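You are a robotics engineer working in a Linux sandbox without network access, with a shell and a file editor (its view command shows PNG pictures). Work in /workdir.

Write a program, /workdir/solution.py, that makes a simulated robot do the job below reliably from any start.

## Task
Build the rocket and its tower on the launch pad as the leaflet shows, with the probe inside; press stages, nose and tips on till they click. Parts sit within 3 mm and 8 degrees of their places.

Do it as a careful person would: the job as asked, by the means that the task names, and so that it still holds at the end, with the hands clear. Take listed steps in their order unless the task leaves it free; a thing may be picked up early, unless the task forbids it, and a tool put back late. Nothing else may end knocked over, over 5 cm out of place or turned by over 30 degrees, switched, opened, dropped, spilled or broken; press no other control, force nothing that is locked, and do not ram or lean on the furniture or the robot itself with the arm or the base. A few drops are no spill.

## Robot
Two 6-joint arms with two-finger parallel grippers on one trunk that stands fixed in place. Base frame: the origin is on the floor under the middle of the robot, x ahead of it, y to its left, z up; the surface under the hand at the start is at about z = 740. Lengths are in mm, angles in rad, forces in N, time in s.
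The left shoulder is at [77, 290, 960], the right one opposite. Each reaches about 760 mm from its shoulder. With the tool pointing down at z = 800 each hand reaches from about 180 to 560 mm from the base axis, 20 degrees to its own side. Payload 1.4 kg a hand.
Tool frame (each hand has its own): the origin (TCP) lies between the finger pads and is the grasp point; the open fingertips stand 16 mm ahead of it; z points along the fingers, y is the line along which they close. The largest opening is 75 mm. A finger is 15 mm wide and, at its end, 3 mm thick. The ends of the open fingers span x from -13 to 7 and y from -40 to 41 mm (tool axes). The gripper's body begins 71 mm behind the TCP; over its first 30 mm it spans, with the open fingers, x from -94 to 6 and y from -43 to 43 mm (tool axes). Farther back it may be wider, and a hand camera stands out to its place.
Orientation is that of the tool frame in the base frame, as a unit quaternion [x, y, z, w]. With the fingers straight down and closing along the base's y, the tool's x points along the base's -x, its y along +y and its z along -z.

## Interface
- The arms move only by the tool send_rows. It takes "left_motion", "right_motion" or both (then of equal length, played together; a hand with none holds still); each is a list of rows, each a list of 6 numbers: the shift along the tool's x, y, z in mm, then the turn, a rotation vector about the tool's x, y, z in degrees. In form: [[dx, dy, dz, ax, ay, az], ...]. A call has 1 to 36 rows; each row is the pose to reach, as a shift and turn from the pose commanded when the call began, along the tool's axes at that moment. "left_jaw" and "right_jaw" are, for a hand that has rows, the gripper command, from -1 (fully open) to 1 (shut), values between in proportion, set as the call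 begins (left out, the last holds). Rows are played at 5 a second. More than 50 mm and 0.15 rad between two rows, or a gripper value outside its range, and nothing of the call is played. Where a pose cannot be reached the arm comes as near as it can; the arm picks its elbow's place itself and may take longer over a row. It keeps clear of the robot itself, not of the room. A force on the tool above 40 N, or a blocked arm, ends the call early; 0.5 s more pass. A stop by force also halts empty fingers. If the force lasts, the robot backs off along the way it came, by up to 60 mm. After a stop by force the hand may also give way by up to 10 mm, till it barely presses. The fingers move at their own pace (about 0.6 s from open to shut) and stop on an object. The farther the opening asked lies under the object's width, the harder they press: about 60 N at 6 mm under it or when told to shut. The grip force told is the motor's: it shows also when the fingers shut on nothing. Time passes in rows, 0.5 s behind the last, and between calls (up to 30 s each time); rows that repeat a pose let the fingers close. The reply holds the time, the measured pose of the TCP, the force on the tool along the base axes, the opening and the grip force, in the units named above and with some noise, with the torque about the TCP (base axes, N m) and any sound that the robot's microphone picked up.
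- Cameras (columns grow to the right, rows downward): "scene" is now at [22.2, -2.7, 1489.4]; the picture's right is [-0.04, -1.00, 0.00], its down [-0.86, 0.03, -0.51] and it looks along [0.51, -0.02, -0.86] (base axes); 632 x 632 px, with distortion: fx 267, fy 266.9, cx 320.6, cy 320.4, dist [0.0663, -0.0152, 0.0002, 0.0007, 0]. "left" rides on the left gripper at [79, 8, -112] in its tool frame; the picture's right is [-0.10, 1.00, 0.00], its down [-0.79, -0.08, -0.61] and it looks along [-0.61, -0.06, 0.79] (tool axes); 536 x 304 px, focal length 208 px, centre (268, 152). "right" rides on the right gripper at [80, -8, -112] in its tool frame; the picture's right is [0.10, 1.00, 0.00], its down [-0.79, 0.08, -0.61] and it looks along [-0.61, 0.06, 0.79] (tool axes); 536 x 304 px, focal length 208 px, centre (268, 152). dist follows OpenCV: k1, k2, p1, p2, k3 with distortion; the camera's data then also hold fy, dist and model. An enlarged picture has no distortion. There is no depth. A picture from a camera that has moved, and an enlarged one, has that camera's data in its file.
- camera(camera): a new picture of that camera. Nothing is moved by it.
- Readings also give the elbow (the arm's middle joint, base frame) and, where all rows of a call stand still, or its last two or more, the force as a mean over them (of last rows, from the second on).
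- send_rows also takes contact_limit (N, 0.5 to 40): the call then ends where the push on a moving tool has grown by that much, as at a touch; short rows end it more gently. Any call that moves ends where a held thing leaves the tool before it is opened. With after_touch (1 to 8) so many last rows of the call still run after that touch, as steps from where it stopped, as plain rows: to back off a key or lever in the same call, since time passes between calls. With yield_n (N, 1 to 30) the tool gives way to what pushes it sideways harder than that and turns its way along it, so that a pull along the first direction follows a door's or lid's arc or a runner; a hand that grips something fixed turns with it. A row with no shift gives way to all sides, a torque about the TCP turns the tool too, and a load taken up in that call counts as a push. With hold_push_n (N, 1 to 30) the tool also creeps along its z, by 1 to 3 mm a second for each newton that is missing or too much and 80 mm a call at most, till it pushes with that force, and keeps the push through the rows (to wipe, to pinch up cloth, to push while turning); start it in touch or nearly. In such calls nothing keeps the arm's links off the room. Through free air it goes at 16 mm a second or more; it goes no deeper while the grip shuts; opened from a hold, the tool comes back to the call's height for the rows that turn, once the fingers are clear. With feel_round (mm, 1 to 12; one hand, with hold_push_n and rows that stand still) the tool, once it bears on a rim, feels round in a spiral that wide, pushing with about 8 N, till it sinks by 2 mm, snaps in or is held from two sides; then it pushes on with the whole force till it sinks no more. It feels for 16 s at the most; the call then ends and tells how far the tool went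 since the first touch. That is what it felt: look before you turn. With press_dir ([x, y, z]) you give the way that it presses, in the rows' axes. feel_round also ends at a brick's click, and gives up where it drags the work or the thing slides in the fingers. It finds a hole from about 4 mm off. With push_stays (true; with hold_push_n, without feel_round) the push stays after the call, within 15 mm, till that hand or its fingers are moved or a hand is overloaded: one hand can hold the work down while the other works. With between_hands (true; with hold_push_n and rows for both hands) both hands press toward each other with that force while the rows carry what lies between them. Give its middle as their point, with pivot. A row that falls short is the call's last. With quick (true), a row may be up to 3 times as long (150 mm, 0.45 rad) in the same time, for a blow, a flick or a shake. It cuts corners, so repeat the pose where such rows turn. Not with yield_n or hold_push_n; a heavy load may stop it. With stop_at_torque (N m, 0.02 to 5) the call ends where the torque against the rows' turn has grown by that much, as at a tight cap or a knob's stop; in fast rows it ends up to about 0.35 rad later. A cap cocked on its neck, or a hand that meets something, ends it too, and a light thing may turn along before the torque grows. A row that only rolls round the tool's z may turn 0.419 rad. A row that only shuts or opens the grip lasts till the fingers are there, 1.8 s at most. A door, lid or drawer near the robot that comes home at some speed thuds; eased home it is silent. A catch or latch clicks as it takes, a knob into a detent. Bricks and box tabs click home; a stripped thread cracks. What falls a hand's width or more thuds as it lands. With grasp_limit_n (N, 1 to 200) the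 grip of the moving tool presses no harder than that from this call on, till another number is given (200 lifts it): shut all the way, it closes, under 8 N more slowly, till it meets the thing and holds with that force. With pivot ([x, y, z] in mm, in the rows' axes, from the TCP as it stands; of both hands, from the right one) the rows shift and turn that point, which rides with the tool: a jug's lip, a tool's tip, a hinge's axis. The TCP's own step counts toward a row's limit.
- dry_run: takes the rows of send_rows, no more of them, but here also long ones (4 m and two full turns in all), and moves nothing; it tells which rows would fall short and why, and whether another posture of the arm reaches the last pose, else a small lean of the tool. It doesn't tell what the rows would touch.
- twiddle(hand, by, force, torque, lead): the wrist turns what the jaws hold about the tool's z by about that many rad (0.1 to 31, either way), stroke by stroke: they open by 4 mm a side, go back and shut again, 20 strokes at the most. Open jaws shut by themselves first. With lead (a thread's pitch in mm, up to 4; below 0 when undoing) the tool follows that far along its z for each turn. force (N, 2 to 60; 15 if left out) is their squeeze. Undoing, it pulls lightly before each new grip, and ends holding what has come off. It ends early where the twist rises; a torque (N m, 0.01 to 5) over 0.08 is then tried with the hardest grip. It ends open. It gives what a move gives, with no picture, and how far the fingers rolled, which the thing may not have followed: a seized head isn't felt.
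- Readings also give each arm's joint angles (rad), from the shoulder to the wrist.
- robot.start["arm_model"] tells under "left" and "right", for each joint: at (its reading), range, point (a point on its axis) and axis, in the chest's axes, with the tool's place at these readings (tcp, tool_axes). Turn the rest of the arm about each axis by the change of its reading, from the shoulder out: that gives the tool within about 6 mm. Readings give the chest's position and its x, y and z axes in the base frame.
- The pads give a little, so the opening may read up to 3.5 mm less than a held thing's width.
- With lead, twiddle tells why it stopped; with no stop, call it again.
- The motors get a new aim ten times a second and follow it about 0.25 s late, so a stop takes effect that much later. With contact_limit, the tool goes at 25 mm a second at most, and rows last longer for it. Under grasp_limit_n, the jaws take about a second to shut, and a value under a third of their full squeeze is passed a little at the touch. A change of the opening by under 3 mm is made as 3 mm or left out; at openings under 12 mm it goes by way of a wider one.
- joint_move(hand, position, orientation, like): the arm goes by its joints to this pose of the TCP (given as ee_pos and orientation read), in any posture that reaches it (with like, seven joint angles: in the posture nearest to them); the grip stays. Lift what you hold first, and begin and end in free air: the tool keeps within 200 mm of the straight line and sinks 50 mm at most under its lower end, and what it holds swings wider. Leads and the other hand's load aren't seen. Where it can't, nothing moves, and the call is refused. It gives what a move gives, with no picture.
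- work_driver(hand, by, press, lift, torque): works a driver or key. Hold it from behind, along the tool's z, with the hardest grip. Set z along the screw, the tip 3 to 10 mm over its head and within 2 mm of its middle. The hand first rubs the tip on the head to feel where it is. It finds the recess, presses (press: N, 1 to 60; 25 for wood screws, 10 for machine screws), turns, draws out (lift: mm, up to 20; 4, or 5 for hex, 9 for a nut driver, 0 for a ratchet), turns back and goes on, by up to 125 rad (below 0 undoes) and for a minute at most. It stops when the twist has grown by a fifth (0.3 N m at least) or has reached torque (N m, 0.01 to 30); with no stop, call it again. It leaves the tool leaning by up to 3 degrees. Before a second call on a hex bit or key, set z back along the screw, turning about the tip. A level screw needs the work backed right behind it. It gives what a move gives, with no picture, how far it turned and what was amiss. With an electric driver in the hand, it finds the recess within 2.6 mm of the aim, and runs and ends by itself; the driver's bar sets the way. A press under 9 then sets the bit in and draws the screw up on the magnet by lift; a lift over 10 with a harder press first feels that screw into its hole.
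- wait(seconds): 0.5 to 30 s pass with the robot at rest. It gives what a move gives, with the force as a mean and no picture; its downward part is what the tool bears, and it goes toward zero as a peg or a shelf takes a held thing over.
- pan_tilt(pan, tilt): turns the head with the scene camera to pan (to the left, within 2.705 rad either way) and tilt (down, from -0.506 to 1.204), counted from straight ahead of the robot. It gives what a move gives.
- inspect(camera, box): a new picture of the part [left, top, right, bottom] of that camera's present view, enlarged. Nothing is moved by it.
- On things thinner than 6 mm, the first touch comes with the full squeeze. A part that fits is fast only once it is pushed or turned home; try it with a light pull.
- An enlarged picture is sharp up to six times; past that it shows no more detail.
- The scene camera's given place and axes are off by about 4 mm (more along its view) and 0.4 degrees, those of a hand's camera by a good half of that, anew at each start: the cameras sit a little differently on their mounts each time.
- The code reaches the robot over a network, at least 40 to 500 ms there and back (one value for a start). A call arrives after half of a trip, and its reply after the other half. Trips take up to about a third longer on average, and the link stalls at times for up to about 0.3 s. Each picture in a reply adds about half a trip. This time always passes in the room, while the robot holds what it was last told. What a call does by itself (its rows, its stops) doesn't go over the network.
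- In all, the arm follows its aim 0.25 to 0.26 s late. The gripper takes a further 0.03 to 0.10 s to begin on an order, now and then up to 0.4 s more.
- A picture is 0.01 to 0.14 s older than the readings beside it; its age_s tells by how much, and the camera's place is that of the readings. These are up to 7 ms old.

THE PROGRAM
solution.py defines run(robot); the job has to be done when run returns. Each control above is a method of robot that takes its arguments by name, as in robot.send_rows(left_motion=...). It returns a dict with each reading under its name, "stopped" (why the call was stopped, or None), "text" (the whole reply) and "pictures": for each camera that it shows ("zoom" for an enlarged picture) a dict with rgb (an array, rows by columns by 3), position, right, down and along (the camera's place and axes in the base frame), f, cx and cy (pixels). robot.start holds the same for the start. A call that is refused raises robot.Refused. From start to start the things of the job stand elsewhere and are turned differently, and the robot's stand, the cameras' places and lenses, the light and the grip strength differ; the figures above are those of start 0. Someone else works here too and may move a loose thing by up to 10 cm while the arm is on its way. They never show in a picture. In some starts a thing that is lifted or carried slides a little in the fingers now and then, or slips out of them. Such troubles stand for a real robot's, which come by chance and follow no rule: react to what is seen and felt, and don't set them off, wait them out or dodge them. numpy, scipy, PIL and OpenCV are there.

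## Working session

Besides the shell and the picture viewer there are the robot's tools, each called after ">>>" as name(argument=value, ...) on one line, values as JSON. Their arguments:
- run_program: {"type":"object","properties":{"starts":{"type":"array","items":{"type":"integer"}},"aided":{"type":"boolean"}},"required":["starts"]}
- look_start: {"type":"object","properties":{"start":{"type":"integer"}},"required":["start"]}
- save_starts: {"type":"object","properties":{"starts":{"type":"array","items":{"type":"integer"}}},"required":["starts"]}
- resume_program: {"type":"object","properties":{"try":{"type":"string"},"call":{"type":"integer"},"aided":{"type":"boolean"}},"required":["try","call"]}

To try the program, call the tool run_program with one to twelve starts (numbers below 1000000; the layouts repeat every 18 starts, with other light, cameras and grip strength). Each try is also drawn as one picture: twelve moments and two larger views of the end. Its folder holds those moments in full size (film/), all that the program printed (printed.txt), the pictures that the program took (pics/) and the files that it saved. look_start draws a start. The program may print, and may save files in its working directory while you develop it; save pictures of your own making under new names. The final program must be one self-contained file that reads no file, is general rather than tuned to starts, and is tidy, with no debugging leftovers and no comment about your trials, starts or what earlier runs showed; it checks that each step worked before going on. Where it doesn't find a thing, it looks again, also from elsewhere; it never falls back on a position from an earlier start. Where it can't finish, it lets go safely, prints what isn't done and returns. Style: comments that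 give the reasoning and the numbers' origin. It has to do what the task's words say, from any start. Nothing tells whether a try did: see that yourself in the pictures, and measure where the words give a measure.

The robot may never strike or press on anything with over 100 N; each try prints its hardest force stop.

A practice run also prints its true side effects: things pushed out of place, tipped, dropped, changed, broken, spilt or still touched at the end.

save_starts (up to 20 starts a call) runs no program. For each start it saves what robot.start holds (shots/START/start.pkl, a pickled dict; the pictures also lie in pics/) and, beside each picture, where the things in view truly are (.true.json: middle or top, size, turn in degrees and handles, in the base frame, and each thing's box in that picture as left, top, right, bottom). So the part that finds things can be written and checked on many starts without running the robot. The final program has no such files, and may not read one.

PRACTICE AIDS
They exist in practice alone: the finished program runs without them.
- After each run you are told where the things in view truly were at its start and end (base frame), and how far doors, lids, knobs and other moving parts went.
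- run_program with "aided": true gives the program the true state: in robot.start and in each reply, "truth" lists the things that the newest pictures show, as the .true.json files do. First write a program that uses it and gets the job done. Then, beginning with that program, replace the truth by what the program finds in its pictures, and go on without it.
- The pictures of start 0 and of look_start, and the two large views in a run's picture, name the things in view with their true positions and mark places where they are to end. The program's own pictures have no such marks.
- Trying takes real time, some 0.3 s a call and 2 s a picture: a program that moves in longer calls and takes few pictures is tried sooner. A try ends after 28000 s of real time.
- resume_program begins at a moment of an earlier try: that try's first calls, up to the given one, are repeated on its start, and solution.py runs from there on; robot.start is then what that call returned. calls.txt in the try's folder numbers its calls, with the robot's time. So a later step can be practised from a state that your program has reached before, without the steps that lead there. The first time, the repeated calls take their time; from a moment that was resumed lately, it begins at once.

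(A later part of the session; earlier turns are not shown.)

```bash
cd /workdir; cat src/p8b_scene.py
```

```text
# ---------------------------------------------------------------------------
# The scene: all bodies, the cameras that measure them, and the arms' ways between them
# ---------------------------------------------------------------------------

SHAPE_ERROR = spread(0.15, 0.1)             # how well the shapes above match the real parts
UNPLACED = spread((0, 0, 20), (30, 30, 0))  # all that is known is that it rests on the table
SLID = spread((2, 8, 2), (4, 0.5, 4))       # how a part may slide between the pads, along the tool's axes
JOLTED = spread(2.0, (1.0, 1.0, 3.0))       # and how it may have moved in its seat
LEANING = spread(7, 4)
IN_RACK = spread((1.0, 0.3, 1.0), (1.5, 0.4, 0.2))


def box_round(points, view, zoom):
    """The part of a camera's view that shows some points (in its frame), enlarged by no more than `zoom`."""
    pixels = np.clip(view.pixels(points), 0, view.size)
    half = view.size * np.clip(((np.ptp(pixels, axis=0) + 24) / view.size).max(), 1 / zoom, 1) / 2
    middle = np.clip((pixels.min(0) + pixels.max(0)) / 2, half, view.size - half)
    return [int(round(v)) for v in (*(middle - half), *(middle + half))]


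class Scene:
    def __init__(self, robot):
        self.robot, self.belief, self.rng = robot, Belief(), np.random.default_rng(0)
        self.arms = [Arm(robot, self.belief, name) for name in ('left', 'right')]
        self.head = None
        self.pad, rack = Body(self.belief, PAD), Body(self.belief, RACK)
        self.stock = ([self.pad, rack] + [Body(self.belief, FIN, rack, slot, IN_RACK) for slot in RACK_SLOTS]
                      + [Body(self.belief, kind) for kind, _, _ in STEPS if kind is not FIN])
        self.clutter, self.spots = np.zeros((0, 7)), None

    def bodies(self):
        """Those whose places are known."""
        return [body for body in self.stock if not any(b.lost for b in body.line())]

    def room(self, *without):
        return np.vstack([b.kind.room(b.world()) for b in self.bodies() if b not in without] + [self.clutter])

    def outline(self, body):
        return apply(body.world(), body.kind.shape.corners)

    # -- measuring --

    def things(self, viewer):
        """The bodies, the hand from which they are seen, and one that holds something."""
        hands = [shape for arm in self.arms if arm is viewer or arm.held for shape in arm.own_shapes(arm.world())]
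        return [(b.kind.shape, b.world()) for b in self.bodies()] + hands

    def fit(self, body, picture, camera, looser=0):
        """Fits one body in a picture from the frame `camera`. Also gives what that measures in the filter."""
        pivot = body.world()
        A = adjoint(inverse(pivot)) @ (body.jacobian() - camera.jacobian())
        return Fit(picture, camera.world() @ picture.turn, self.things(camera.parent), [self.bodies().index(body)],
                   pivot, A @ self.belief.P @ A.T + looser, self.rng), A

    def find_roll(self, body, picture, camera):
        """A tail that lies may have rolled its slots any way: this takes the roll that fits best."""
        def share(roll):
            body.relabel(rot(2, roll))
            fit, _ = self.fit(body, picture, camera, np.diag(spread((2, 2, 4), 1) ** 2))
            body.relabel(rot(2, -roll))
            return fit.share + 0.05 * (roll == 0)

        if roll := max(np.arange(-4, 5) * 10 * DEG, key=share):
            DEV.log('    rolled', roll / DEG)  # dev
            body.relabel(rot(2, roll))
            body.loosen(spread((2, 2, 4), 1))

    def measure(self, body, picture, camera, wary=False):
        """True if the body's edges are met about where they are expected. It also tries whether
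        a held one has slid in the fingers and, if `wary`, whether any other has shifted a little."""
        held = isinstance(body.parent, Arm)
        if wary and not held and body.kind is TAIL and abs(body.world()[2, 2]) < 0.7:
            self.find_roll(body, picture, camera)
        fit, A = self.fit(body, picture, camera)
        if (wary or held) and fit.count and fit.share < 0.85:
            if held:
                sigma, axes = SLID, inverse(body.T) @ shift(*PINCH)
            elif body.parent:
                sigma, axes = JOLTED, np.eye(4)
            else:
                sigma = 2 * ON_TABLE if body.world()[2, 2] > 0.999 else np.maximum(2 * ON_TABLE, spread(6, 2))
                axes = inverse(body.world()) @ self.middle(body)
            B = adjoint(axes) * sigma
            wider, _ = self.fit(body, picture, camera, B @ B.T)
            if wider.share > max(fit.share + 0.15, 0.58):
                DEV.log('    slid', body.kind.name, fit.share, wider.share, wider.twist / spread(1, 1))  # dev
                body.loosen(sigma, axes)
                fit = wider
        body.last = (fit.count, fit.share, fit.surprise if fit.count else 0)  # dev
        if fit.share > 0.45 and fit.surprise < 5:
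            self.belief.update(A, *fit.measurement(SHAPE_ERROR))
            body.doubts = 0
            return True
        body.doubts += fit.count > 30 and fit.share < 0.3
        return False

    def orient(self, picture, camera, bodies, floor):
        """Fits some bodies as a whole: that tells the camera's error more surely than any one of them.
        `floor` allows for the errors of their own poses. True if enough of them was met."""
        T = camera.world()
        A = adjoint(inverse(T)) @ (self.pad.jacobian() - camera.jacobian())
        fit = Fit(picture, T, self.things(camera.parent), [self.bodies().index(body) for body in bodies], T,
                  A @ self.belief.P @ A.T, self.rng)
        DEV.log('      pic orient', fit.count, fit.share, fit.twist / spread(1, 1))  # dev
        if fit.share > 0.3:
            self.belief.update(A, *fit.measurement(floor))
        return fit.share > 0.3

    def observe(self, picture, camera, bodies=None, focus=None):
        """Measures some bodies or all, one in the hand last. Gives those that were met."""
        bodies = sorted(bodies or self.bodies(), key=lambda body: isinstance(body.parent, Arm))
        seen = [body for body in bodies if self.measure(body, picture, camera, body is focus)]
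        DEV.observed(self, picture, camera, bodies)  # dev
        return seen

    def compare(self, picture, camera, *bodies):
        """Measures what is built and some more bodies in one picture. Gives those that were met."""
        built = [body for body in self.bodies() if body.built]
        self.orient(picture, camera, [body for body in built if body.kind is not TOWER_ARM and body.kind is not TOWER], spread(0.1, 0.4))
        return self.observe(picture, camera, built + list(bodies))

    def picture(self, arm, points):
        """A picture from the hand, enlarged on some points by up to four times."""
        return arm.picture(box_round(apply(inverse(arm.camera.world()), points), arm.view, 4))

    def head_picture(self, points):
        box = box_round(apply(inverse(self.head.world()), points), self.view, 6)
        return Picture(self.robot.inspect(camera='scene', box=box)['pictures']['zoom'])

    def look_round(self, arm):
        picture = arm.picture()
        self.orient(picture, arm.camera, [body for body in self.bodies() if body is not arm.held], spread(0.2, 1.0))
        return self.observe(picture, arm.camera)

    def look_at(self, arm, body):
        """True if an enlarged picture from the hand shows the body."""
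        return body in self.observe(self.picture(arm, self.outline(body)), arm.camera, body.line()[::-1], body)

    def viewpoints(self, body):
        """Free poses of the hands over a body, as (arm, joints), those that show most of its edges first."""
        centre, room, found = self.middle(body)[:3, 3], self.room(), []
        index = self.bodies().index(body)
        for arm, heading, lean, ahead, up in itertools.product(self.arms, (-50, -15, 15, 50), (0, 20, 40),
                                                               (-40, 20, 70), (70, 140)):
            toward = np.arctan2(*(centre - arm.base[:3, 3])[1::-1]) + heading * DEG
            T = shift(*centre) @ rot(2, toward) @ shift(ahead, 0, up) @ rot(1, -lean * DEG) @ TOOL_DOWN
            q = arm.joints_for(T)
            if (np.isfinite(posture_cost(q)) and frame_air(arm, q[None]) > 10
                    and clearances(*hand_balls(T[None], FULL_OPENING), room).min() > 20):
                edges = Edges(arm.view, T @ arm.camera.T, self.things(None) + arm.own_shapes(T), [index], 0)
                found.append((arm.view.inside(edges.pixel, 15).sum() / (100 + up), arm, q))
        return [(arm, q) for merit, arm, q in sorted(found, key=lambda option: -option[0]) if merit > 0.08]

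    def look_for(self, body):
        """True if a body shows from one of the three best viewpoints that are well apart."""
        views = self.viewpoints(body)
        for _ in range(3):
            if views:
                arm, q = views[0]
                self.travel(arm, q)
                self.look_round(arm)
                if self.look_at(arm, body):
                    return True
                views = [view for view in views if view[0] is not arm or np.abs(view[1] - q).max() > 0.5]
        return False

    def calibrate(self, arm):
        """The hand's camera is degrees off at first: three views of the table show by how much."""
        pad = self.pad.world()[:3, 3]
        toward = np.arctan2(*(pad - arm.base[:3, 3])[1::-1])
        for heading, lean in ((0, 25), (35, 15), (-35, 30)):
            T = (shift(min(pad[0], 510), pad[1], TABLE_Z + 215) @ rot(2, toward + heading * DEG) @ shift(-120, 0, 0)
                 @ rot(1, -lean * DEG) @ TOOL_DOWN)
            q = arm.joints_for(T)
            if np.isfinite(q).all():
                self.travel(arm, np.clip(q, Q_MIN, Q_MAX))
                picture = arm.picture()
                if self.orient(picture, arm.camera, self.bodies(), spread(0.3, 2.0)):
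                    self.observe(picture, arm.camera)

    # -- finding --

    def as_kind(self, body):
        """A body with all that stands on it."""
        things = [(b.kind.shape, inverse(body.world()) @ b.world()) for b in self.stock if body in b.line()]
        return body.kind if len(things) == 1 else Assembly(things)

    def relocate(self, plan, camera, wanted):
        """Seeks some bodies anywhere in a plan. Those that it does not show stay as they were."""
        survey = Survey(plan, self.rng, None if self.pad in wanted else self.pad.world(),
                        {body.kind for body in wanted if body.fallen})
        wanted = [body for body in wanted if not any(b in wanted for b in body.line()[1:])]
        for body in self.bodies():
            if not any(b in wanted for b in body.line()):
                survey.strike_out(body.kind.shape, body.world())
        kinds = [self.as_kind(body) for body in wanted]
        found = survey.find(kinds)
        placed = []
        while found:
            # Like bodies go to the nearest of the places found.
            _, i, j = min((np.linalg.norm((body.world() - T)[:3, 3]), i, j) for i, body in enumerate(wanted)
                          for j, (kind, T) in enumerate(found) if kinds[i] is kind and body not in placed)
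            body, T = wanted[i], found.pop(j)[1]
            DEV.log('  found', body.kind.name, T[:3, 3], round(T[2, 2], 2), 'was', body.world()[:3, 3] if not body.lost else '-')  # dev
            # One that touches another may lean on it.
            leans = self.spots is not None and not body.kind in (PAD, RACK) and distances(
                apply(T, body.kind.shape.corners), self.room(body)).min() < 2
            self.rest(body, T, LEANING if leans else 0.6 * ON_TABLE)
            body.lost, body.built, body.doubts = False, body is self.pad, 0
            placed.append(body)
        for body in placed:
            # It was found relative to the camera, and so shares the camera's error.
            self.unsettle(body, UNPLACED)
            A = adjoint(inverse(self.middle(body)))[2:5] @ (body.jacobian() - camera.jacobian())
            self.belief.update(A, np.diag((0.4 * ON_TABLE[2:5]) ** -2), np.zeros(3))
            self.measure(body, plan, camera)
        return survey

    def rest(self, body, T, sigma):
        """Puts a body on the table. One that lies may do so at a somewhat other slope than its kind's,
        and the tail may have rolled any of its slots up."""
        if T[2, 2] < 0.99:
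            sigma = np.maximum(sigma, spread((4, 4, 0), (0, 0, 0.7)))
        body.put(None, T, spread((0, 0, 20 * (body.kind is TAIL and T[2, 2] < 0.99)), 0))
        self.unsettle(body, sigma)

    def unsettle(self, body, sigma):
        """Allows that a body has moved; `sigma` holds along the base's axes, about the body's middle."""
        body.loosen(sigma, inverse(body.world()) @ self.middle(body))

    def middle(self, body):
        return shift(*apply(body.world(), body.kind.shape.centre))

    def unsure(self):
        return [body for body in self.stock
                if body.lost or (body.doubts > 1 and not body.built and not isinstance(body.parent, Arm))]

    def survey(self):
        """Takes the whole table in from the head, with the arms out of the way."""
        for arm in self.arms:
            self.park(arm)
        if self.head is None:
            self.robot.pan_tilt(pan=0.0, tilt=0.95)
            self.view = Picture(self.robot.camera(camera='scene')['pictures']['scene'])
            self.head = Frame(self.belief, None, self.view.given, spread(0.4, (4, 4, 7)))
        view, side = self.view, 0.5 * self.view.f
        corners = view.pixels(apply(inverse(view.given), [(x, y, TABLE_Z) for x in PLAN_X for y in PLAN_Y]))
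        low, high = np.clip(corners.min(0), 0, view.size), np.clip(corners.max(0), 0, view.size) - side
        lefts, tops = (np.linspace(a, b, int((b - a) / (0.95 * side)) + 2) for a, b in zip(low, high))
        tiles = [Picture(self.robot.inspect(camera='scene', box=[int(v) for v in (u, v, u + side, v + side)])
                         ['pictures']['zoom']) for v in tops for u in lefts]
        plan = table_plan(tiles, self.head.world())
        DEV.plan(plan, tiles)  # dev
        loose = [body for body in self.bodies() if not body.built and not isinstance(body.parent, Arm)]
        for body in loose:
            if not self.measure(body, plan, self.head):
                body.doubts = 2
        survey = self.relocate(plan, self.head, self.unsure())
        if self.spots is None:
            self.clutter, self.spots = survey.clutter(), survey.spots()
        DEV.observed(self, plan, self.head, self.bodies())  # dev

    def glance(self, arm):
        """Seeks what is in doubt in one picture from the hand."""
        picture = arm.picture()
        self.observe(picture, arm.camera)
        if self.unsure():
            self.relocate(table_plan([picture], arm.camera.world()), arm.camera, self.unsure())

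    def search(self):
        """The head does not see behind the rocket or close under itself: the hands look there."""
        for x, y, lean in ((270, 130, -20), (400, 130, 15), (400, 350, 10), (480, 150, 35)):
            for arm in self.arms:
                if self.unsure():
                    T = shift(x, y * arm.side, TABLE_Z + 230) @ rot(2, -20 * DEG * arm.side) @ rot(1, -lean * DEG)
                    self.travel(arm, arm.joints_above(shift(0, 0, -60) @ T @ TOOL_DOWN, 60))
                    self.glance(arm)

    # -- moving --

    def load(self, arm):
        """Balls in the tool frame that cover what the hand holds."""
        if arm.held is None:
            return np.zeros((0, 4))
        corners = arm.held.kind.shape.corners
        corners = corners[::len(corners) // 60 + 1]
        return np.c_[apply(arm.held.T, corners), np.full(len(corners), 2.0)]

    def move(self, arm, q, **options):
        """Takes an arm to the joints q, clear of everything, and of the other arm if that is out over the table."""
        room = [arm_columns(other, other.q) for other in self.arms if other is not arm and not other.parked()]
        arm.follow(*travel_path(arm, q, np.vstack(room + [self.room(arm.held)]), self.load(arm)), **options)
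        if arm.calls > 15:
            arm.resync()
        if arm.q[2] < -50 * DEG:
            arm.take_readings(self.robot.wait(seconds=3))     # a stretched arm is slow to come to rest

    def park(self, arm):
        if not arm.parked():
            self.move(arm, arm.park)

    def travel(self, arm, q, **options):
        for other in self.arms:
            if other is not arm:
                self.park(other)
        self.move(arm, q, **options)
```

```bash
cd /workdir; ls runs | tail -15; cat v.sh; for s in 95 97 91 93; do echo "=== $s"; grep -n "SETBACK\|!! stopped\|== recover" runs/044_$s/log.txt 2>/dev/null | cut -c1-200 | head -30; done
```

```text
043_start12
043_start15
043_start16
044_start84
044_start85
044_start90
044_start91
044_start92
044_start93
044_start94
044_start95
044_start96
044_start97
044_start98
044_start99
#!/bin/bash
# compact view of a log: v.sh run [from-pattern] [lines]
sed -n "/${2:-.}/,\$p" runs/$1/log.txt | grep -v "found\|  pic \|travel\|stops so far" | awk '/hover/{h++;next} /slide|press/{n++;last=$0;next} {if(h)printf "      (%d hovers)\n",h; if(n)printf "      (%d) %s\n",n,last; h=0;n=0;print}' | sed 's/  */ /g' | cut -c1-${W:-130} | grep -v "lifted True\|gripped" | head -${3:-60}
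=== 95
=== 97
=== 91
=== 93
```

```bash
cd /workdir; cat src/p5_belief.py; sed -n 60,162p src/p3_edges.py
```

```text
# ---------------------------------------------------------------------------
# What is known: one Kalman filter holds the errors of the arms, of the cameras and of all poses,
# so that each picture improves both the things in it and the arm that carries the camera.
# ---------------------------------------------------------------------------

def spread(turn, move):
    """Standard deviations of a twist, from degrees and mm (one number, or one an axis)."""
    return np.r_[np.broadcast_to(turn, 3) * DEG, np.broadcast_to(move, 3)]


class Belief:
    SIZE = 300      # six numbers for each frame and 25 for each arm, with room to spare

    def __init__(self):
        self.P = np.zeros((self.SIZE, self.SIZE))
        self.members, self.used = [], 0

    def enrol(self, member, count):
        self.members.append(member)
        self.used += count
        return slice(self.used - count, self.used)

    def reset(self, slot, covariance):
        self.P[slot], self.P[:, slot] = 0, 0
        self.P[slot, slot] = covariance

    def update(self, A, information, pull):
        """Takes in a measurement of A x, given in information form about the present values."""
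        PA = self.P @ A.T
        damping = np.linalg.inv(np.eye(len(A)) + information @ A @ PA)
        step = PA @ damping @ pull
        self.P -= PA @ damping @ information @ PA.T
        self.P = (self.P + self.P.T) / 2
        for member in self.members:
            member.correct(step[member.slot])


class Frame:
    """An estimated pose T in a parent frame (None: the base). Its error is a twist in itself."""

    def __init__(self, belief, parent, T, sigma):
        self.belief, self.slot = belief, belief.enrol(self, 6)
        self.put(parent, T, sigma)

    def put(self, parent, T, sigma, axes=np.eye(4)):
        """Starts afresh; `sigma` holds along `axes`, a pose in this frame."""
        self.parent, self.T = parent, T
        self.belief.reset(self.slot, 0)
        self.loosen(sigma, axes)

    def loosen(self, sigma, axes=np.eye(4)):
        B = adjoint(axes) * sigma
        self.belief.P[self.slot, self.slot] += B @ B.T

    def settle(self, T, sigma):
        """Takes it as known, to `sigma`, that the pose is T."""
        A = np.eye(Belief.SIZE)[self.slot]
        self.belief.update(A, np.diag(sigma ** -2), twist_of(inverse(self.T) @ T) / sigma ** 2)

    def correct(self, step):
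        self.T = self.T @ small_pose(step)

    def world(self):
        return self.parent.world() @ self.T if self.parent else self.T

    def jacobian(self):
        """This frame's twist in the base frame for each error in the filter."""
        J = self.parent.jacobian() if self.parent else np.zeros((6, Belief.SIZE))
        J[:, self.slot] += adjoint(self.world())
        return J


class Body(Frame):
    """A thing on the table, in the rack, in a hand or on the rocket."""

    def __init__(self, belief, kind, parent=None, T=np.eye(4), sigma=np.zeros(6)):
        self.kind = kind
        self.built = False          # has it been put in its place, and checked there?
        self.clicked = self.fallen = False
        self.lost = parent is None
        self.doubts = 0             # pictures in a row that should have shown it and did not
        super().__init__(belief, parent, T, sigma)

    def relabel(self, turn):
        """Turns its frame by one of the turns after which it is the same."""
        self.T, A, P = self.T @ turn, adjoint(inverse(turn)), self.belief.P
        P[self.slot] = A @ P[self.slot]
        P[:, self.slot] = P[:, self.slot] @ A.T

    def line(self):
        """It, and the bodies that it stands on."""
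        return [self] + (self.parent.line() if isinstance(self.parent, Body) else [])


class Fit:
    """Moves some things as one, by a twist in the frame `pivot`, till their edges lie on those in
    a picture. `prior` is the twist's covariance. `share` is the part of the edges that is met,
    each counting as clearly as it would show; in `plain_share` all count alike."""

    FEWEST = 12     # edge points under which a picture tells nothing

    def __init__(self, picture, camera, things, moving, pivot, prior, rng):
        self.picture, self.camera, self.things, self.moving, self.pivot = picture, camera, things, moving, pivot
        self.twist, self.information = np.zeros(6), np.zeros((6, 6))
        self.share = self.plain_share = self.count = 0
        values, vectors = np.linalg.eigh(prior)
        self.root = vectors * np.sqrt(np.maximum(values, 1e-14))    # twist = root @ (unit normal numbers)
        self.normal_twist = np.zeros(6)
        edges = self.edges(3.0)
        if edges is not None and self.blur(edges) > 1.5:
            self.search(rng)
            edges = self.edges(3.0)
        if edges is not None:
            self.refine(edges)

    def poses(self):
        M = self.pivot @ small_pose(self.twist) @ inverse(self.pivot)
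        return [M @ T if i in self.moving else T for i, (_, T) in enumerate(self.things)]

    def edges(self, spacing):
        things = [(shape, T) for (shape, _), T in zip(self.things, self.poses())]
        edges = Edges(self.picture, self.camera, things, self.moving, spacing)
        return edges if len(edges.pixel) >= self.FEWEST * 3 / spacing else None

    def slopes(self, edges):
        return edges.jacobian() @ adjoint(inverse(self.camera) @ self.pivot) @ self.root

    def blur(self, edges):
        """How far (px) the edges may be off."""
        return np.sqrt((self.slopes(edges) ** 2).sum(1).mean())

    def search(self, rng):
        """Draws poses from the prior, then ever closer round the best ones."""
        edges = self.edges(5.0)
        if edges is None:
            return
        edges.keep(rng.permutation(len(edges.pixel))[:160])
        local = apply(inverse(self.pivot) @ self.camera, edges.seen)
        to_camera = inverse(self.camera) @ self.pivot
        blur, scale, best = self.blur(edges), 1.3, np.zeros((1, 6))
        while True:
            draws = np.vstack([best, best[rng.integers(len(best), size=900)] + scale * rng.standard_normal((900, 6))])
            twists = draws @ self.root.T
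            moved = local @ Rotation.from_rotvec(twists[:, :3]).as_matrix().transpose(0, 2, 1) + twists[:, None, 3:]
            pixels = self.picture.pixels(apply(to_camera, moved)).transpose(1, 0, 2)
            score = edges.score(pixels, max(1.0, 0.3 * scale * blur)) - 0.004 * (draws ** 2).sum(1)
            best = draws[np.argsort(-score)[:12]]
            if scale * blur < 2.5:
                break
            scale *= 0.5
        self.normal_twist = best[0]
        self.twist = self.root @ self.normal_twist

    def refine(self, edges):
        for reach in (4, 3, 2, 2):
            edges.place(self.camera, self.poses())
            offset, strength = edges.match(reach)
            noise = max(0.45, reach / 4)
            # Neighbouring points share their errors: four of them count as one.
            weight = strength * (strength > 0.1) / (1 + (offset / noise) ** 2) ** 2 / noise ** 2 / 4
            J = edges.jacobian() @ adjoint(inverse(self.camera) @ self.pivot)
            # Blur lets a whole outline swell or shrink by half a pixel: a thin part's width tells nothing of its distance.
            swell = weight * edges.outward
            weighted = J.T * weight - np.outer(J.T @ swell, swell) / (swell @ edges.outward + 1 / 0.5 ** 2)
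            self.information = weighted @ J
            self.pull = weighted @ offset + self.information @ self.twist
            self.normal_twist = np.linalg.solve(np.eye(6) + self.root.T @ self.information @ self.root,
                                                self.root.T @ self.pull)
            self.twist = self.root @ self.normal_twist
        met = (strength > self.picture.faintest) & (np.abs(offset) < 1.3)
        self.share, self.plain_share, self.count = np.average(met, weights=edges.clear), met.mean(), len(met)
        self.surprise = np.linalg.norm(self.normal_twist)

    def measurement(self, floor):
        """Information and pull, allowing for an error of `floor` in the shape itself."""
        damping = np.linalg.inv(np.eye(6) + self.information * floor ** 2)
        return damping @ self.information, damping @ self.pull


def summit(s, values, k):
    """For each row of values over s: where the parabola through those round the k-th has its top."""
    a, b, c = (values[np.arange(len(k)), k + j] for j in (-1, 0, 1))
    return s[k] + (s[1] - s[0]) * np.clip(0.5 * (a - c) / (a - 2 * b + c - 1e-9), -0.5, 0.5)


class Edges:
    """The edge points of things[wanted] that show in a picture, each with the change of colour
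    that is expected across it. Rays cast just to both sides of a point tell both."""

    def __init__(self, picture, camera, things, wanted, spacing=3.0):
        eye, to_camera = camera[:3, 3], inverse(camera)
        found = [(np.zeros((0, 3)),) * 2 + (np.zeros(0, int),) * 2]
        for i in wanted:
            shape, T = things[i]
            centre = apply(to_camera @ T, shape.centre)
            reach = 2 * picture.f * shape.radius / max(centre[2] - shape.radius, 1)
            if centre[2] > -shape.radius and picture.inside(picture.pixels(centre), -reach):
                points, along = shape.edges(apply(inverse(T), eye))
                every = int(spacing * np.linalg.norm(centre) / picture.f / EDGE_STEP) + 1
                index = np.arange(0, len(points), every)
                found.append((points[index], along[index], np.full(len(index), i), index))
        self.picture = picture
        self.points, self.along, self.owner, self.index = (np.concatenate(part) for part in zip(*found))
        self.place(camera, [T for _, T in things])
        self.keep((self.seen[:, 2] > 25) & picture.inside(self.pixel, 2))

        distance = np.linalg.norm(self.seen, axis=1)
        aside = np.maximum(1.2, 0.3 * picture.f / distance)[:, None] * self.normal
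        rays = picture.rays(np.vstack([self.pixel - aside, self.pixel + aside])) @ camera[:3, :3].T
        depth, which, colour, rgb = (a.reshape(2, len(distance), *a.shape[1:]) for a in cast(things, eye, rays))
        slack = 1.0 + 7.0 * distance / picture.f + 0.02 * distance
        own = (which == self.owner) & (np.abs(depth - distance) < slack)
        # Either side may be lit more or less than expected, so a change of hue counts more than one of brightness.
        values, vectors = np.linalg.eigh(np.eye(3) + np.einsum('kni,knj->nij', rgb, rgb) / 85 ** 2)
        self.whiten = vectors / np.sqrt(values)[:, None]
        self.contrast = np.einsum('nc,ncd->nd', rgb[1] - rgb[0], self.whiten)
        # How surely each would show: a crease between faces of one colour is lost in the hand's shadow.
        self.clear = np.minimum(np.linalg.norm(self.contrast, axis=1), 50) * np.where(colour[0] == colour[1], 0.25, 1)
        self.outward = own[0] * 1.0 - own[1]
        self.keep(own.any(0) & (depth > distance - slack).all(0) & (colour > GLINT).all(0)
                  & (np.linalg.norm(rgb[1] - rgb[0], axis=1) > 20))

    def keep(self, mask):
        for name, value in list(vars(self).items()):
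            if isinstance(value, np.ndarray):
                setattr(self, name, value[mask])

    def place(self, camera, poses):
        """Projects the points for these poses of the camera and the things."""
        T = (inverse(camera) @ np.array(poses))[self.owner]
        self.seen = np.einsum('nij,nj->ni', T[:, :3, :3], self.points) + T[:, :3, 3]
        ahead = self.seen + 0.1 * np.einsum('nij,nj->ni', T[:, :3, :3], self.along)
        self.pixel = self.picture.pixels(self.seen)
        self.normal = unit(self.picture.pixels(ahead) - self.pixel)[:, ::-1] * [-1, 1]

    def jacobian(self):
        """Pixels across the edge for a twist of its thing, taken in the camera's frame."""
        n, p = self.normal, self.seen
        g = np.c_[n, -(n * p[:, :2]).sum(1) / p[:, 2]] * self.picture.f / p[:, 2:]
        return np.c_[np.cross(p, g), g]

    def strength(self, change):
        """How much (n, m, 3) changes of colour look like the expected ones, from 0 to 1."""
        size = np.linalg.norm(self.contrast, axis=1)[:, None]
        along = np.maximum(np.einsum('nmc,nc->nm', change, self.contrast) / size, 0)
        alike = along / (np.linalg.norm(change, axis=2) + 0.5)
        return along * alike ** 2 / (along + 0.25 * size + 2)

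    def changes(self, reach):
        """Offsets across each edge to `reach` px and a step more, and the changes of colour (n, m, 3) there."""
        step = 0.5 if reach <= 4 else 1.0 if reach <= 10 else 2.0
        s = np.arange(-int(reach / step) - 3, int(reach / step) + 4) * step
        line = self.pixel[:, None] + s[:, None] * self.normal[:, None]
        tangent = max(1.0, step) * (self.normal[:, ::-1] * [1, -1])[:, None]
        colour = sum(self.picture.sample(line + k * tangent, max(0.6, step * 0.7)) for k in (-1, 0, 1)) / 3
        return s[2:-2], (colour[:, 4:] - colour[:, :-4]) @ self.whiten * self.picture.inside(line[:, 2:-2], 1)[..., None]

    def match(self, reach):
        """Gives the offset to the likeliest step of colour across each edge, and that step's strength."""
        s, change = self.changes(reach)
        steep = np.einsum('nmc,nc->nm', change, self.contrast)
        peak = (steep[:, 1:-1] >= steep[:, :-2]) & (steep[:, 1:-1] > steep[:, 2:])
        strength = self.strength(change)[:, 1:-1] * peak
        k = (strength * np.exp(-0.5 * (s[1:-1] / reach) ** 2)).argmax(1)
        offset, strength = summit(s, steep, k + 1), strength[np.arange(len(k)), k]
        if not self.picture.any_colour:
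            return offset, strength
        # Gloss, or the leaflet or the floor behind a part, give other colours: there the steepest step counts a little.
        s, change = self.changes(4)
        steep = np.linalg.norm(change, axis=2)
        other = summit(s, steep, steep[:, 1:-1].argmax(1) + 1)
        use = (strength < 0.2) & (steep.max(1) > 5) & (np.abs(other) < min(reach, 3))
        return np.where(use, other, offset), np.where(use, 0.2, strength)

    def score(self, pixels, width):
        """Mean strength of the edges when they are put at (n, m, 2) pixels, for each of the m."""
        aside = width * self.normal[:, None]
        blur = max(0.6, round(0.6 * width, 1))
        change = self.picture.sample(pixels + aside, blur) - self.picture.sample(pixels - aside, blur)
        return (self.strength(change @ self.whiten) * self.picture.inside(pixels)).mean(0)
```

```bash
cd /workdir; for s in 95 97 91 93 92; do echo "=== $s"; grep -n "SETBACK\|== recover" runs/044_start$s/log.txt | cut -c1-200 | head -30; done; cat src/p0_head.py | sed -n 1,40p; sed -n 185,205p src/p6_arm.py
```

```text
=== 95
48:!! SETBACK the tail is not where it was
49:== recover ['tail']
519:!! SETBACK the tip is not where it was
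520:== recover ['tip']
530:!! SETBACK the tip is not where it was
531:== recover ['tip']
542:!! SETBACK the tip is not where it was
543:== recover ['tip']
555:!! SETBACK the tip is not between the fingers
556:== recover ['tip']
565:!! SETBACK the tip is not between the fingers
566:== recover ['tip']
574:!! SETBACK the tip is not where it was
575:== recover ['tip']
1132:!! SETBACK the tower arm has slid in the fingers
1133:== recover []
=== 97
52:!! SETBACK the tail is not where it was
53:== recover ['tail']
592:!! SETBACK the left arm was stopped on its way
593:== recover []
=== 91
989:!! SETBACK the tower does not come over its seat
990:== recover []
=== 93
=== 92
933:!! SETBACK the nose does not show in the hand
934:== recover []
939:!! SETBACK the nose has slipped out
940:== recover []
941:!! SETBACK the nose is not in the hand
942:== recover ['nose']
992:!! SETBACK no way is found to fit the nose
993:== recover ['nose']
1064:!! SETBACK the nose is not where it was
1065:== recover ['nose']
1129:!! SETBACK no way is found to fit the nose
1130:== recover ['nose']
1195:!! SETBACK no way is found to fit the nose
import collections
import contextlib
import itertools

import cv2
import numpy as np
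from scipy.spatial import ConvexHull
from scipy.spatial.transform import Rotation

# ---------------------------------------------------------------------------
# Poses (4 x 4 matrices, mm) and twists (turn in rad, then shift in mm)
# ---------------------------------------------------------------------------

TABLE_Z = 740.0
DEG = np.pi / 180


def pose(R=None, t=(0, 0, 0)):
    T = np.eye(4)
    if R is not None:
        T[:3, :3] = R
    T[:3, 3] = t
    return T


def shift(x, y, z):
    return pose(t=(x, y, z))


def rot(axis, angle):
    """A turn about the x (0), y (1) or z (2) axis."""
    T = np.eye(4)
    i, j = (axis + 1) % 3, (axis + 2) % 3
    T[i, i] = T[j, j] = np.cos(angle)
    T[j, i] = np.sin(angle)
    T[i, j] = -T[j, i]
    return T


def inverse(T):
        """Sets the commanded pose anew, by joint_move: after a stop it is not known, and rows, which are
        all relative, let it stray by a millimetre in some hundred calls. An elbow that has come
        too near to straight is bent again by drawing the hand in."""
        q = self.q
        if q[2] < Q_MIN[2]:
            q = backward(shift(*-3 * unit(joint_frames(q)[3, :3, 3])) @ forward(q))
        T = self.base @ forward(q)
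        like = [-self.side * q[0], q[1], 0, q[2] + np.pi / 2, q[3] + np.pi / 2, self.side * q[4] + np.pi / 2, self.side * q[5]]
        try:
            reply = self.robot.joint_move(hand=self.name, position=T[:3, 3].tolist(), like=[*map(float, like)],
                                          orientation=Rotation.from_matrix(T[:3, :3]).as_quat().tolist())
        except self.robot.Refused as refusal:  # dev
            DEV.log('    !! refused', refusal)  # dev
            return  # dev
        except self.robot.Refused:
            return
        self.aim, self.in_step, self.calls = q, True, 0
        self.take_readings(reply)

    def lead(self, q, way):
        """How far the aim has to run ahead of joints that turn this way (+1, -1 or 0)."""
```

```bash
cd /workdir; sed -n 505,590p runs/044_start95/log.txt | cut -c1-220
```

```text
    slide 4 [-0.79 -0.3   0.81] [-0.27  0.7  -0.01] F [2.4, 0.8, 1.5]
    slide 4 [-0.96  0.29 -0.3 ] [-0.35  0.7   0.07] F [0.8, -1.3, 3.8]
      pic orient 865 0.81 [ 0.02  0.04 -0.01 -0.1   0.23 -0.24]
      pic 103 padd:296/0.80/0.5 finn:67/0.38/0.1 finn:98/0.39/0.1 taill:87/0.96/0.2 boosr:97/0.98/0.6 boosr:202/0.94/0.5 boosr:239/0.86/0.4
      pic err booster [ 7.09 -4.05 -0.45] tilt 0.64 0
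    slid [0.12 0.01 0.17] [-0.19  0.61 -0.04] F [1.7, 0.6, 2.1]
      pic 104 padd:242/0.83/0.9 boosr:259/0.87/0.3
      pic err booster [ 7.41 -5.28 -0.29] tilt 0.17 0
    left [-0.11 -0.    0.33] [ 0.15 -0.08  0.01] F [0.1, 0.1, -0.2]
== step 9 pick tip right cost 19.32 lean -25 at [ 421. -258.  759.] seat short 0 t 1390 call 375
    travel 43 [ 43  82 122 161 174 174 174 174 174 174 159 140 123 107  94  85  81  79  78  64  53  23]
      pic orient 600 0.48 [ 0.13  0.01 -0.14  0.35 -0.38 -0.3 ]
      pic 105 padd:84/0.77/0.4 rackk:320/0.98/1.3 finn:18/0.67/0.1 finn:19/0.37/0.1 taill:13/1.00/0.3 boosr:48/0.87/0.5 tipp:22/0.82/0.9 tipp:45/0.27/0.3 tipp:27/1.00/1.3
      pic 106 tipp:92/0.22/0.7
!! SETBACK the tip is not where it was
== recover ['tip']
      pic 107 padd:135/0.90/1.1 rackk:307/1.00/0.6 finn:55/0.82/0.1 finn:19/1.00/0.1 taill:92/0.89/0.1 boosr:103/0.94/0.3 boosr:65/0.85/0.3 tipp:16/1.00/0.6 tipp:49/0.40/0.6 tipp:27/1.00/0.4 collr:22/1.00/0.2
    travel 55 [ 79 102 117 131 146 160 174 174 174 174 174 174 174 174 174 174 174 174 174 174 174 174 174 174 174 174 164 128]
      pic 108 padd:135/0.90/1.1 rackk:260/0.92/1.3 finn:55/0.82/0.1 finn:19/1.00/0.1 taill:92/0.89/0.1 boosr:103/0.94/0.3 boosr:65/0.85/0.3 tipp:21/1.00/0.2 tipp:25/0.86/0.2 tipp:21/0.81/0.1 tipp:27/1.00/0.8 lowek:176/0.
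      pic err tower arm [ 5.55 -6.57  0.22] tilt 0.0 0
== step 9 pick tip right cost 19.34 lean -25 at [ 421. -258.  759.] seat short 0 t 1436 call 392
    travel 57 [145 174 174 174 174 174 174 174 174 174 174 174 174 174 174 174 174 174 174 171 160 152 144 122 103  86  69  54  24]
      pic orient 631 0.79 [ 0.07 -0.03 -0.03  0.42 -0.31 -0.16]
      pic 109 padd:97/0.36/0.7 rackk:350/0.97/0.6 finn:14/0.92/0.1 finn:15/0.60/0.1 boosr:57/0.98/0.5 tipp:21/0.86/0.5 tipp:46/0.31/0.2 tipp:27/1.00/0.6
      pic 110 tipp:92/0.16/0.9
!! SETBACK the tip is not where it was
== recover ['tip']
      pic 111 padd:139/0.92/1.0 rackk:295/1.00/0.6 finn:56/0.80/0.2 finn:25/0.92/0.1 taill:113/0.88/0.2 boosr:103/0.91/0.5 boosr:102/0.85/0.4 tipp:12/1.00/0.1 tipp:32/0.35/0.2 tipp:27/1.00/0.4 collr:33/1.00/0.3 towem:44/
      pic err tower arm [ 5.46 -6.45  0.23] tilt 0.0 0
    travel 55 [ 82 105 119 133 148 163 174 174 174 174 174 174 174 174 174 174 174 174 174 174 174 174 174 174 174 174 164 128]
      pic 112 padd:139/0.92/1.0 rackk:260/0.92/0.8 finn:56/0.80/0.2 finn:25/0.92/0.1 taill:113/0.88/0.2 boosr:103/0.91/0.5 boosr:102/0.85/0.4 tipp:21/0.95/0.1 tipp:30/0.70/0.1 tipp:21/0.81/0.1 tipp:27/1.00/0.3 lowek:176/
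      pic err tower arm [ 5.5  -6.59  0.23] tilt 0.0 0
== step 9 pick tip right cost 19.49 lean -25 at [ 421. -258.  758.] seat short 0 t 1480 call 408
    travel 57 [146 174 174 174 174 174 174 174 174 174 174 174 174 174 174 174 174 174 174 173 163 155 145 123 103  85  68  52  22]
      pic orient 605 0.76 [ 0.05  0.04 -0.12  0.58 -0.32 -0.1 ]
      pic 113 padd:88/0.29/0.6 rackk:328/0.98/0.8 finn:16/0.65/0.1 finn:17/0.35/0.0 taill:13/1.00/0.2 boosr:49/0.92/0.5 tipp:21/1.00/0.4 tipp:46/0.27/0.2 tipp:27/1.00/0.1
      pic 114 tipp:92/0.20/0.8
!! SETBACK the tip is not where it was
== recover ['tip']
      pic 115 padd:140/0.80/1.1 rackk:314/0.99/1.2 finn:55/0.80/0.1 finn:17/1.00/0.1 taill:80/0.91/0.1 boosr:103/0.95/0.4 boosr:94/0.83/0.1 tipp:16/1.00/0.1 tipp:47/0.40/0.2 tipp:27/1.00/0.5 collr:24/1.00/0.3 towem:36/0.
      pic err tower arm [ 5.43 -6.55  0.23] tilt 0.0 0
    travel 55 [ 85 102 117 131 146 160 174 174 174 174 174 174 174 174 174 174 174 174 174 174 174 174 174 174 174 174 164 128]
      pic 116 padd:140/0.80/1.1 rackk:260/0.92/0.9 finn:55/0.80/0.1 finn:17/1.00/0.1 taill:80/0.91/0.1 boosr:103/0.95/0.4 boosr:94/0.83/0.1 tipp:21/0.86/0.1 tipp:30/0.70/0.1 tipp:21/0.86/0.1 tipp:27/1.00/0.1 lowek:176/0.
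      pic err tower arm [ 5.5  -6.6   0.23] tilt 0.0 0
== step 9 pick tip right cost 25.22 lean 4 at [ 417. -257.  760.] table short 0.0 t 1524 call 424
    travel 51 [129 128 128 128 127 127 127 127 128 129 130 132 134 137 140 143 135 130 128 127 110  94  81  71  61  21]
      pic orient 655 0.78 [-0.15  0.05 -0.06  0.11  0.1   0.39]
      pic 117 padd:152/0.74/0.6 rackk:143/0.94/1.0 finn:22/0.99/0.1 taill:19/0.95/0.1 boosr:96/0.93/0.5 boosr:27/0.96/0.1 tipp:13/0.31/0.1 tipp:36/0.54/0.2 tipp:26/0.31/0.2 towem:54/0.56/0.0
      pic err tower arm [ 5.52 -6.59  0.23] tilt 0.0 0
      pic 118 tipp:64/0.30/0.2
!! SETBACK the tip is not between the fingers
== recover ['tip']
      pic 119 padd:174/0.74/0.2 rackk:170/0.92/1.1 finn:32/0.77/0.1 taill:35/0.97/0.2 boosr:108/0.96/0.7 boosr:51/0.86/0.1 tipp:44/0.48/0.2 tipp:26/0.38/0.2 tipp:13/1.00/0.4 towem:70/0.65/0.1
      pic err tower arm [ 5.53 -6.56  0.23] tilt 0.0 0
== step 9 pick tip right cost 27.29 lean 27 at [ 414. -256.  759.] table short 0.0 t 1551 call 431
    travel 25 [44 45 46 47 49 50 51 53 55 57 59 61 23]
      pic orient 765 0.8 [-0.09  0.07 -0.01  0.25  0.01  0.23]
      pic 120 padd:148/0.49/0.5 rackk:145/0.93/0.6 finn:43/0.87/0.2 taill:102/0.95/0.2 boosr:95/0.95/0.5 boosr:57/0.94/0.3 tipp:32/0.73/0.4 tipp:15/0.27/0.0 tipp:21/1.00/0.5 towem:73/0.69/0.1
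      pic err tower arm [ 5.58 -6.49  0.23] tilt 0.0 0
      pic 121 tipp:52/0.27/1.3
!! SETBACK the tip is not between the fingers
== recover ['tip']
      pic 122 padd:184/0.66/0.2 rackk:121/0.84/1.0 finn:27/0.71/0.1 finn:48/0.85/0.2 taill:144/0.83/0.2 boosr:37/0.85/0.1 boosr:107/0.88/0.6 boosr:95/0.93/0.5 tipp:37/0.65/0.2 tipp:23/0.22/0.1 tipp:21/1.00/0.4 towem:134/
      pic err tower arm [ 5.76 -6.36  0.23] tilt 0.0 0
== step 9 pick tip right cost 28.84 lean -10 at [ 419. -257.  759.] table short 0.0 t 1574 call 437
    travel 34 [ 63 103 143 150 160 174 174 174 174 174 161 144 131 117  95  73  43]
      pic orient 544 0.82 [ 0.06  0.05 -0.09  0.11 -0.23 -0.13]
      pic 123 padd:137/0.74/0.6 rackk:203/0.99/0.5 finn:17/0.93/0.1 boosr:95/0.92/0.5 boosr:14/0.86/0.1 tipp:46/0.31/0.1 tipp:25/1.00/0.4
      pic 124 tipp:93/0.24/0.8
!! SETBACK the tip is not where it was
== recover ['tip']
      pic 125 padd:119/0.60/0.7 rackk:328/0.99/0.9 finn:56/0.71/0.1 finn:12/0.92/0.0 taill:78/0.86/0.1 boosr:109/0.97/0.1 boosr:55/0.82/0.2 tipp:31/0.43/0.1 tipp:27/1.00/0.0 collr:33/1.00/0.4 towem:81/0.50/0.2
      pic err tower arm [ 5.7  -6.28  0.23] tilt 0.0 0
  found tip [ 414.76 -257.58  740.  ] 1.0 was [ 406.4  -253.73  753.91]
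== step 9 pick tip right cost 3.13 lean 30 at [ 507. -503.  761.] seat short 0 t 1593 call 443
    travel 29 [79 75 72 76 85 86 84 82 82 80 68 60 58 63 28]
      pic orient 39 1.0 [ 0.04  0.07 -0.    0.44 -0.15 -0.17]
      pic 126 tipp:39/1.00/0.4
      pic 127 tipp:76/0.91/1.2
  centred after 2 [-0.44 -0.2  -0.14  1.41 -1.68 -1.07]
  gripped 22.7
      pic 128 tipp:67/0.92/0.5
  lifted True [ 0.15 -0.27 -0.09  0.01  0.35 -0.24] 22.7
== step 9 deliver tip right cost 2.54 lean 29 at [595. -93. 840.] seat short 0 t 1611 call 452
    travel 43 [ 50  90 130 171 174 174 174 174 174 174 174 174 174 174 155 128 102  78  61  49  40  28]
      pic orient 913 0.9 [ 0.   -0.05 -0.03 -0.24  0.2  -0.21]
```

```bash
cd /workdir; sed -n 575,600p runs/044_start97/log.txt | cut -c1-250; echo; sed -n 965,1000p runs/044_start91/log.txt | cut -c1-200
```

```text
    slide 4 [-1.44 -0.48 14.3 ] [0.13 0.12 0.12] F [-0.3, -0.3, 2.8]
    slide 4 [-0.67 -0.55 13.66] [0.18 0.04 0.04] F [-0.2, -0.2, 3.5]
    slide 6 [-1.18 -0.69  3.32] [ 0.25 -0.04  0.01] F [-0.2, 0.0, 0.9]
    slide 6 [-0.29 -0.82 -1.65] [ 0.15  0.11 -0.14] F [-0.5, 0.4, 5.1]
      pic orient 683 0.57 [ 0.08 -0.11  0.08  0.09  0.15  0.61]
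      pic 116 padd:326/0.75/0.6 finn:78/0.33/0.2 finn:15/0.47/0.2 finn:76/0.41/0.8 taill:96/0.76/0.2 boosr:56/0.95/0.2 boosr:231/0.93/0.3
      pic err booster [ 0.32 -4.54 -1.16] tilt 0.13 0
    slid [ 0.15 -0.29 -0.43] [ 0.09 -0.1   0.02] F [-0.8, -1.2, 0.9]
      pic 117 padd:283/0.60/1.2 boosr:255/0.81/0.5
      pic err booster [ 0.23 -4.36 -1.07] tilt 0.25 0
    left [ 0.1  -0.15 -0.34] [ 0.08 -0.24 -0.  ] F [1.8, 1.6, 0.0]
== step 8 pick booster left cost 1.57 lean 37 at [ 205. -224.  803.] seat short 0 t 1380 call 393
    travel 73 [123 146 152 156 149 146 138 129 124 125 132 144 160 174 174 174 174 174 174 174 174 174 174 172 169 167 165 163 162 161 161 161 162 162 163 164 128]
    travel 88 [147 174 174 174 174 174 174 174 174 174 174 174 174 174 174 174 174 174 174 174 168 153 134 122 115 111 109 109 112 117 126 138 153 159 152 145 146 155 150 123  95  68  39  22]
      pic orient 192 0.89 [-0.1   0.06  0.17  1.49  0.46  0.04]
      pic 118 boosr:120/0.92/0.9 tipp:17/1.00/0.3 tipp:28/0.86/0.1 tipp:21/0.90/0.2
    ## 400 send_rows left hand out of reach, approached as far as the arm can: row 3 (row 3: the arm would meet the robot's body; short by 7.0 mm and 0.0 rad)
!! SETBACK the left arm was stopped on its way
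== recover []
      pic 119 boosr:104/0.95/0.9 tipp:17/0.88/0.3 tipp:18/1.00/0.2
== step 8 pick booster left cost 2.92 lean 45 at [ 207. -225.  793.] seat short 0 t 1401 call 403
    travel 16 [31 62 74 62 51 41 34 27]
      pic orient 117 0.74 [ 0.03  0.08  0.07  0.97 -0.02 -0.73]
      pic 120 boosr:95/0.64/0.5 tipp:21/0.90/0.2
    slid booster 0.54 0.88 [ 0.16  0.04  0.23 -1.45 -2.7  -1.24]
      pic 121 boosr:148/0.88/1.7

    hover [ 0.07 -0.12  1.67 -0.21 -0.04] 6.72 False
    hover [ 0.08 -0.23  1.57  0.19 -0.22] 6.03 False
      pic orient 428 0.9 [-0.02  0.01  0.01  0.02  0.15 -0.02]
      pic 202 padd:116/0.99/0.1 finn:20/0.94/0.1 finn:13/0.33/0.0 boosr:110/0.83/0.2 boosr:75/0.97/0.4 tipp:18/1.00/0.1 tipp:39/0.97/0.1 uppek:16/0.69/0.1 tower:179/0.92/0.2
      pic err tower [-3.84  2.95  0.61] tilt 0.62 0
    hover [ 0.07 -0.27  1.65  0.76  0.09] 6.21 True
    hover [ 0.04 -0.06  1.88 -0.24 -0.37] 5.82 False
    hover [ 0.05 -0.06  1.88 -0.21 -0.18] 5.85 False
      pic orient 427 0.89 [ 0.    0.01  0.01  0.06  0.02 -0.07]
      pic 203 padd:114/0.99/0.3 finn:20/0.94/0.1 finn:13/0.41/0.0 boosr:110/0.76/0.1 boosr:74/0.96/0.1 tipp:18/1.00/0.1 tipp:39/0.97/0.1 uppek:16/0.69/0.0 tower:180/0.94/0.1
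      pic err tower [-3.74  2.86  0.4 ] tilt 0.69 1
    hover [ 0.05 -0.11  1.96  0.4   0.18] 6.0 True
    hover [ 0.06 -0.09  1.94  0.03 -0.17] 5.83 False
      pic orient 425 0.89 [-0.    0.   -0.   -0.01  0.04  0.01]
      pic 204 padd:114/0.99/0.1 finn:20/0.94/0.1 finn:13/0.41/0.0 boosr:110/0.79/0.1 boosr:71/0.99/0.2 tipp:18/1.00/0.1 tipp:39/0.97/0.1 uppek:16/0.69/0.0 tower:181/0.96/0.1
      pic err tower [-3.84  3.92  0.39] tilt 0.68 1
    hover [ 0.08 -0.14  1.99  0.54  0.16] 5.99 True
    hover [ 0.04  0.04  2.24 -0.3  -0.31] 5.66 False
    hover [ 0.02 -0.13  1.89  0.36 -0.16] 5.73 False
      pic orient 425 0.88 [-0.   -0.   -0.   -0.01  0.04  0.01]
      pic 205 padd:115/0.99/0.1 finn:20/0.94/0.1 finn:13/0.42/0.0 boosr:110/0.76/0.1 boosr:70/0.99/0.2 tipp:18/1.00/0.1 tipp:39/0.97/0.1 uppek:16/0.69/0.0 tower:181/0.91/0.2
      pic err tower [-4.1   3.75  0.28] tilt 0.62 1
    hover [ 0.02 -0.15  1.98  0.8   0.26] 5.88 True
    hover [ 0.5   0.27  1.   -3.66  3.2 ] 6.77 False
!! SETBACK the tower does not come over its seat
== recover []
      pic 206 padd:66/0.97/0.2 rackk:256/0.96/0.4 finn:16/0.92/0.0 finn:12/0.73/0.0 boosr:16/1.00/0.1 boosr:22/0.91/0.1 boosr:77/0.83/0.2 boosr:50/0.96/0.1 tipp:13/1.00/0.1 tipp:18/0.93/0.0 tipp:24/1.
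      pic err tower [-3.81  4.07  0.76] tilt 0.69 0
== step 18 deliver tower left cost 0.29 lean 29 at [452.  25. 863.] seat short 0 t 2941 call 723
    travel 39 [ 36  51  59  83 104 112 120 124 125 125 123 120 115 110 104  62  53  45  32  16]
      pic orient 969 0.89 [-0.05  0.12 -0.    0.37  0.06  0.4 ]
      pic 207 padd:59/0.57/0.5 finn:50/1.00/0.1 finn:14/1.00/0.1 finn:35/0.93/0.1 taill:46/0.96/0.3 boosr:50/0.70/0.3 boosr:59/0.86/0.3 boosr:51/0.82/0.2 tipp:37/0.97/0.3 tipp:31/1.00/0.3 tipp:40/0.97
      pic err tower [-3.64  4.31  0.23] tilt 0.67 1
      pic orient 863 0.9 [-0.01  0.01  0.02  0.04  0.02 -0.11]
      pic 208 padd:55/0.67/0.1 finn:14/1.00/0.1 finn:46/0.91/0.1 finn:20/1.00/0.2 finn:31/0.96/0.1 taill:58/0.92/0.1 boosr:65/0.75/0.3 boosr:84/0.76/0.2 boosr:48/0.79/0.2 tipp:27/0.96/0.1 tipp:31/1.00
      pic err tower [-3.65  4.31  0.19] tilt 0.71 1
```

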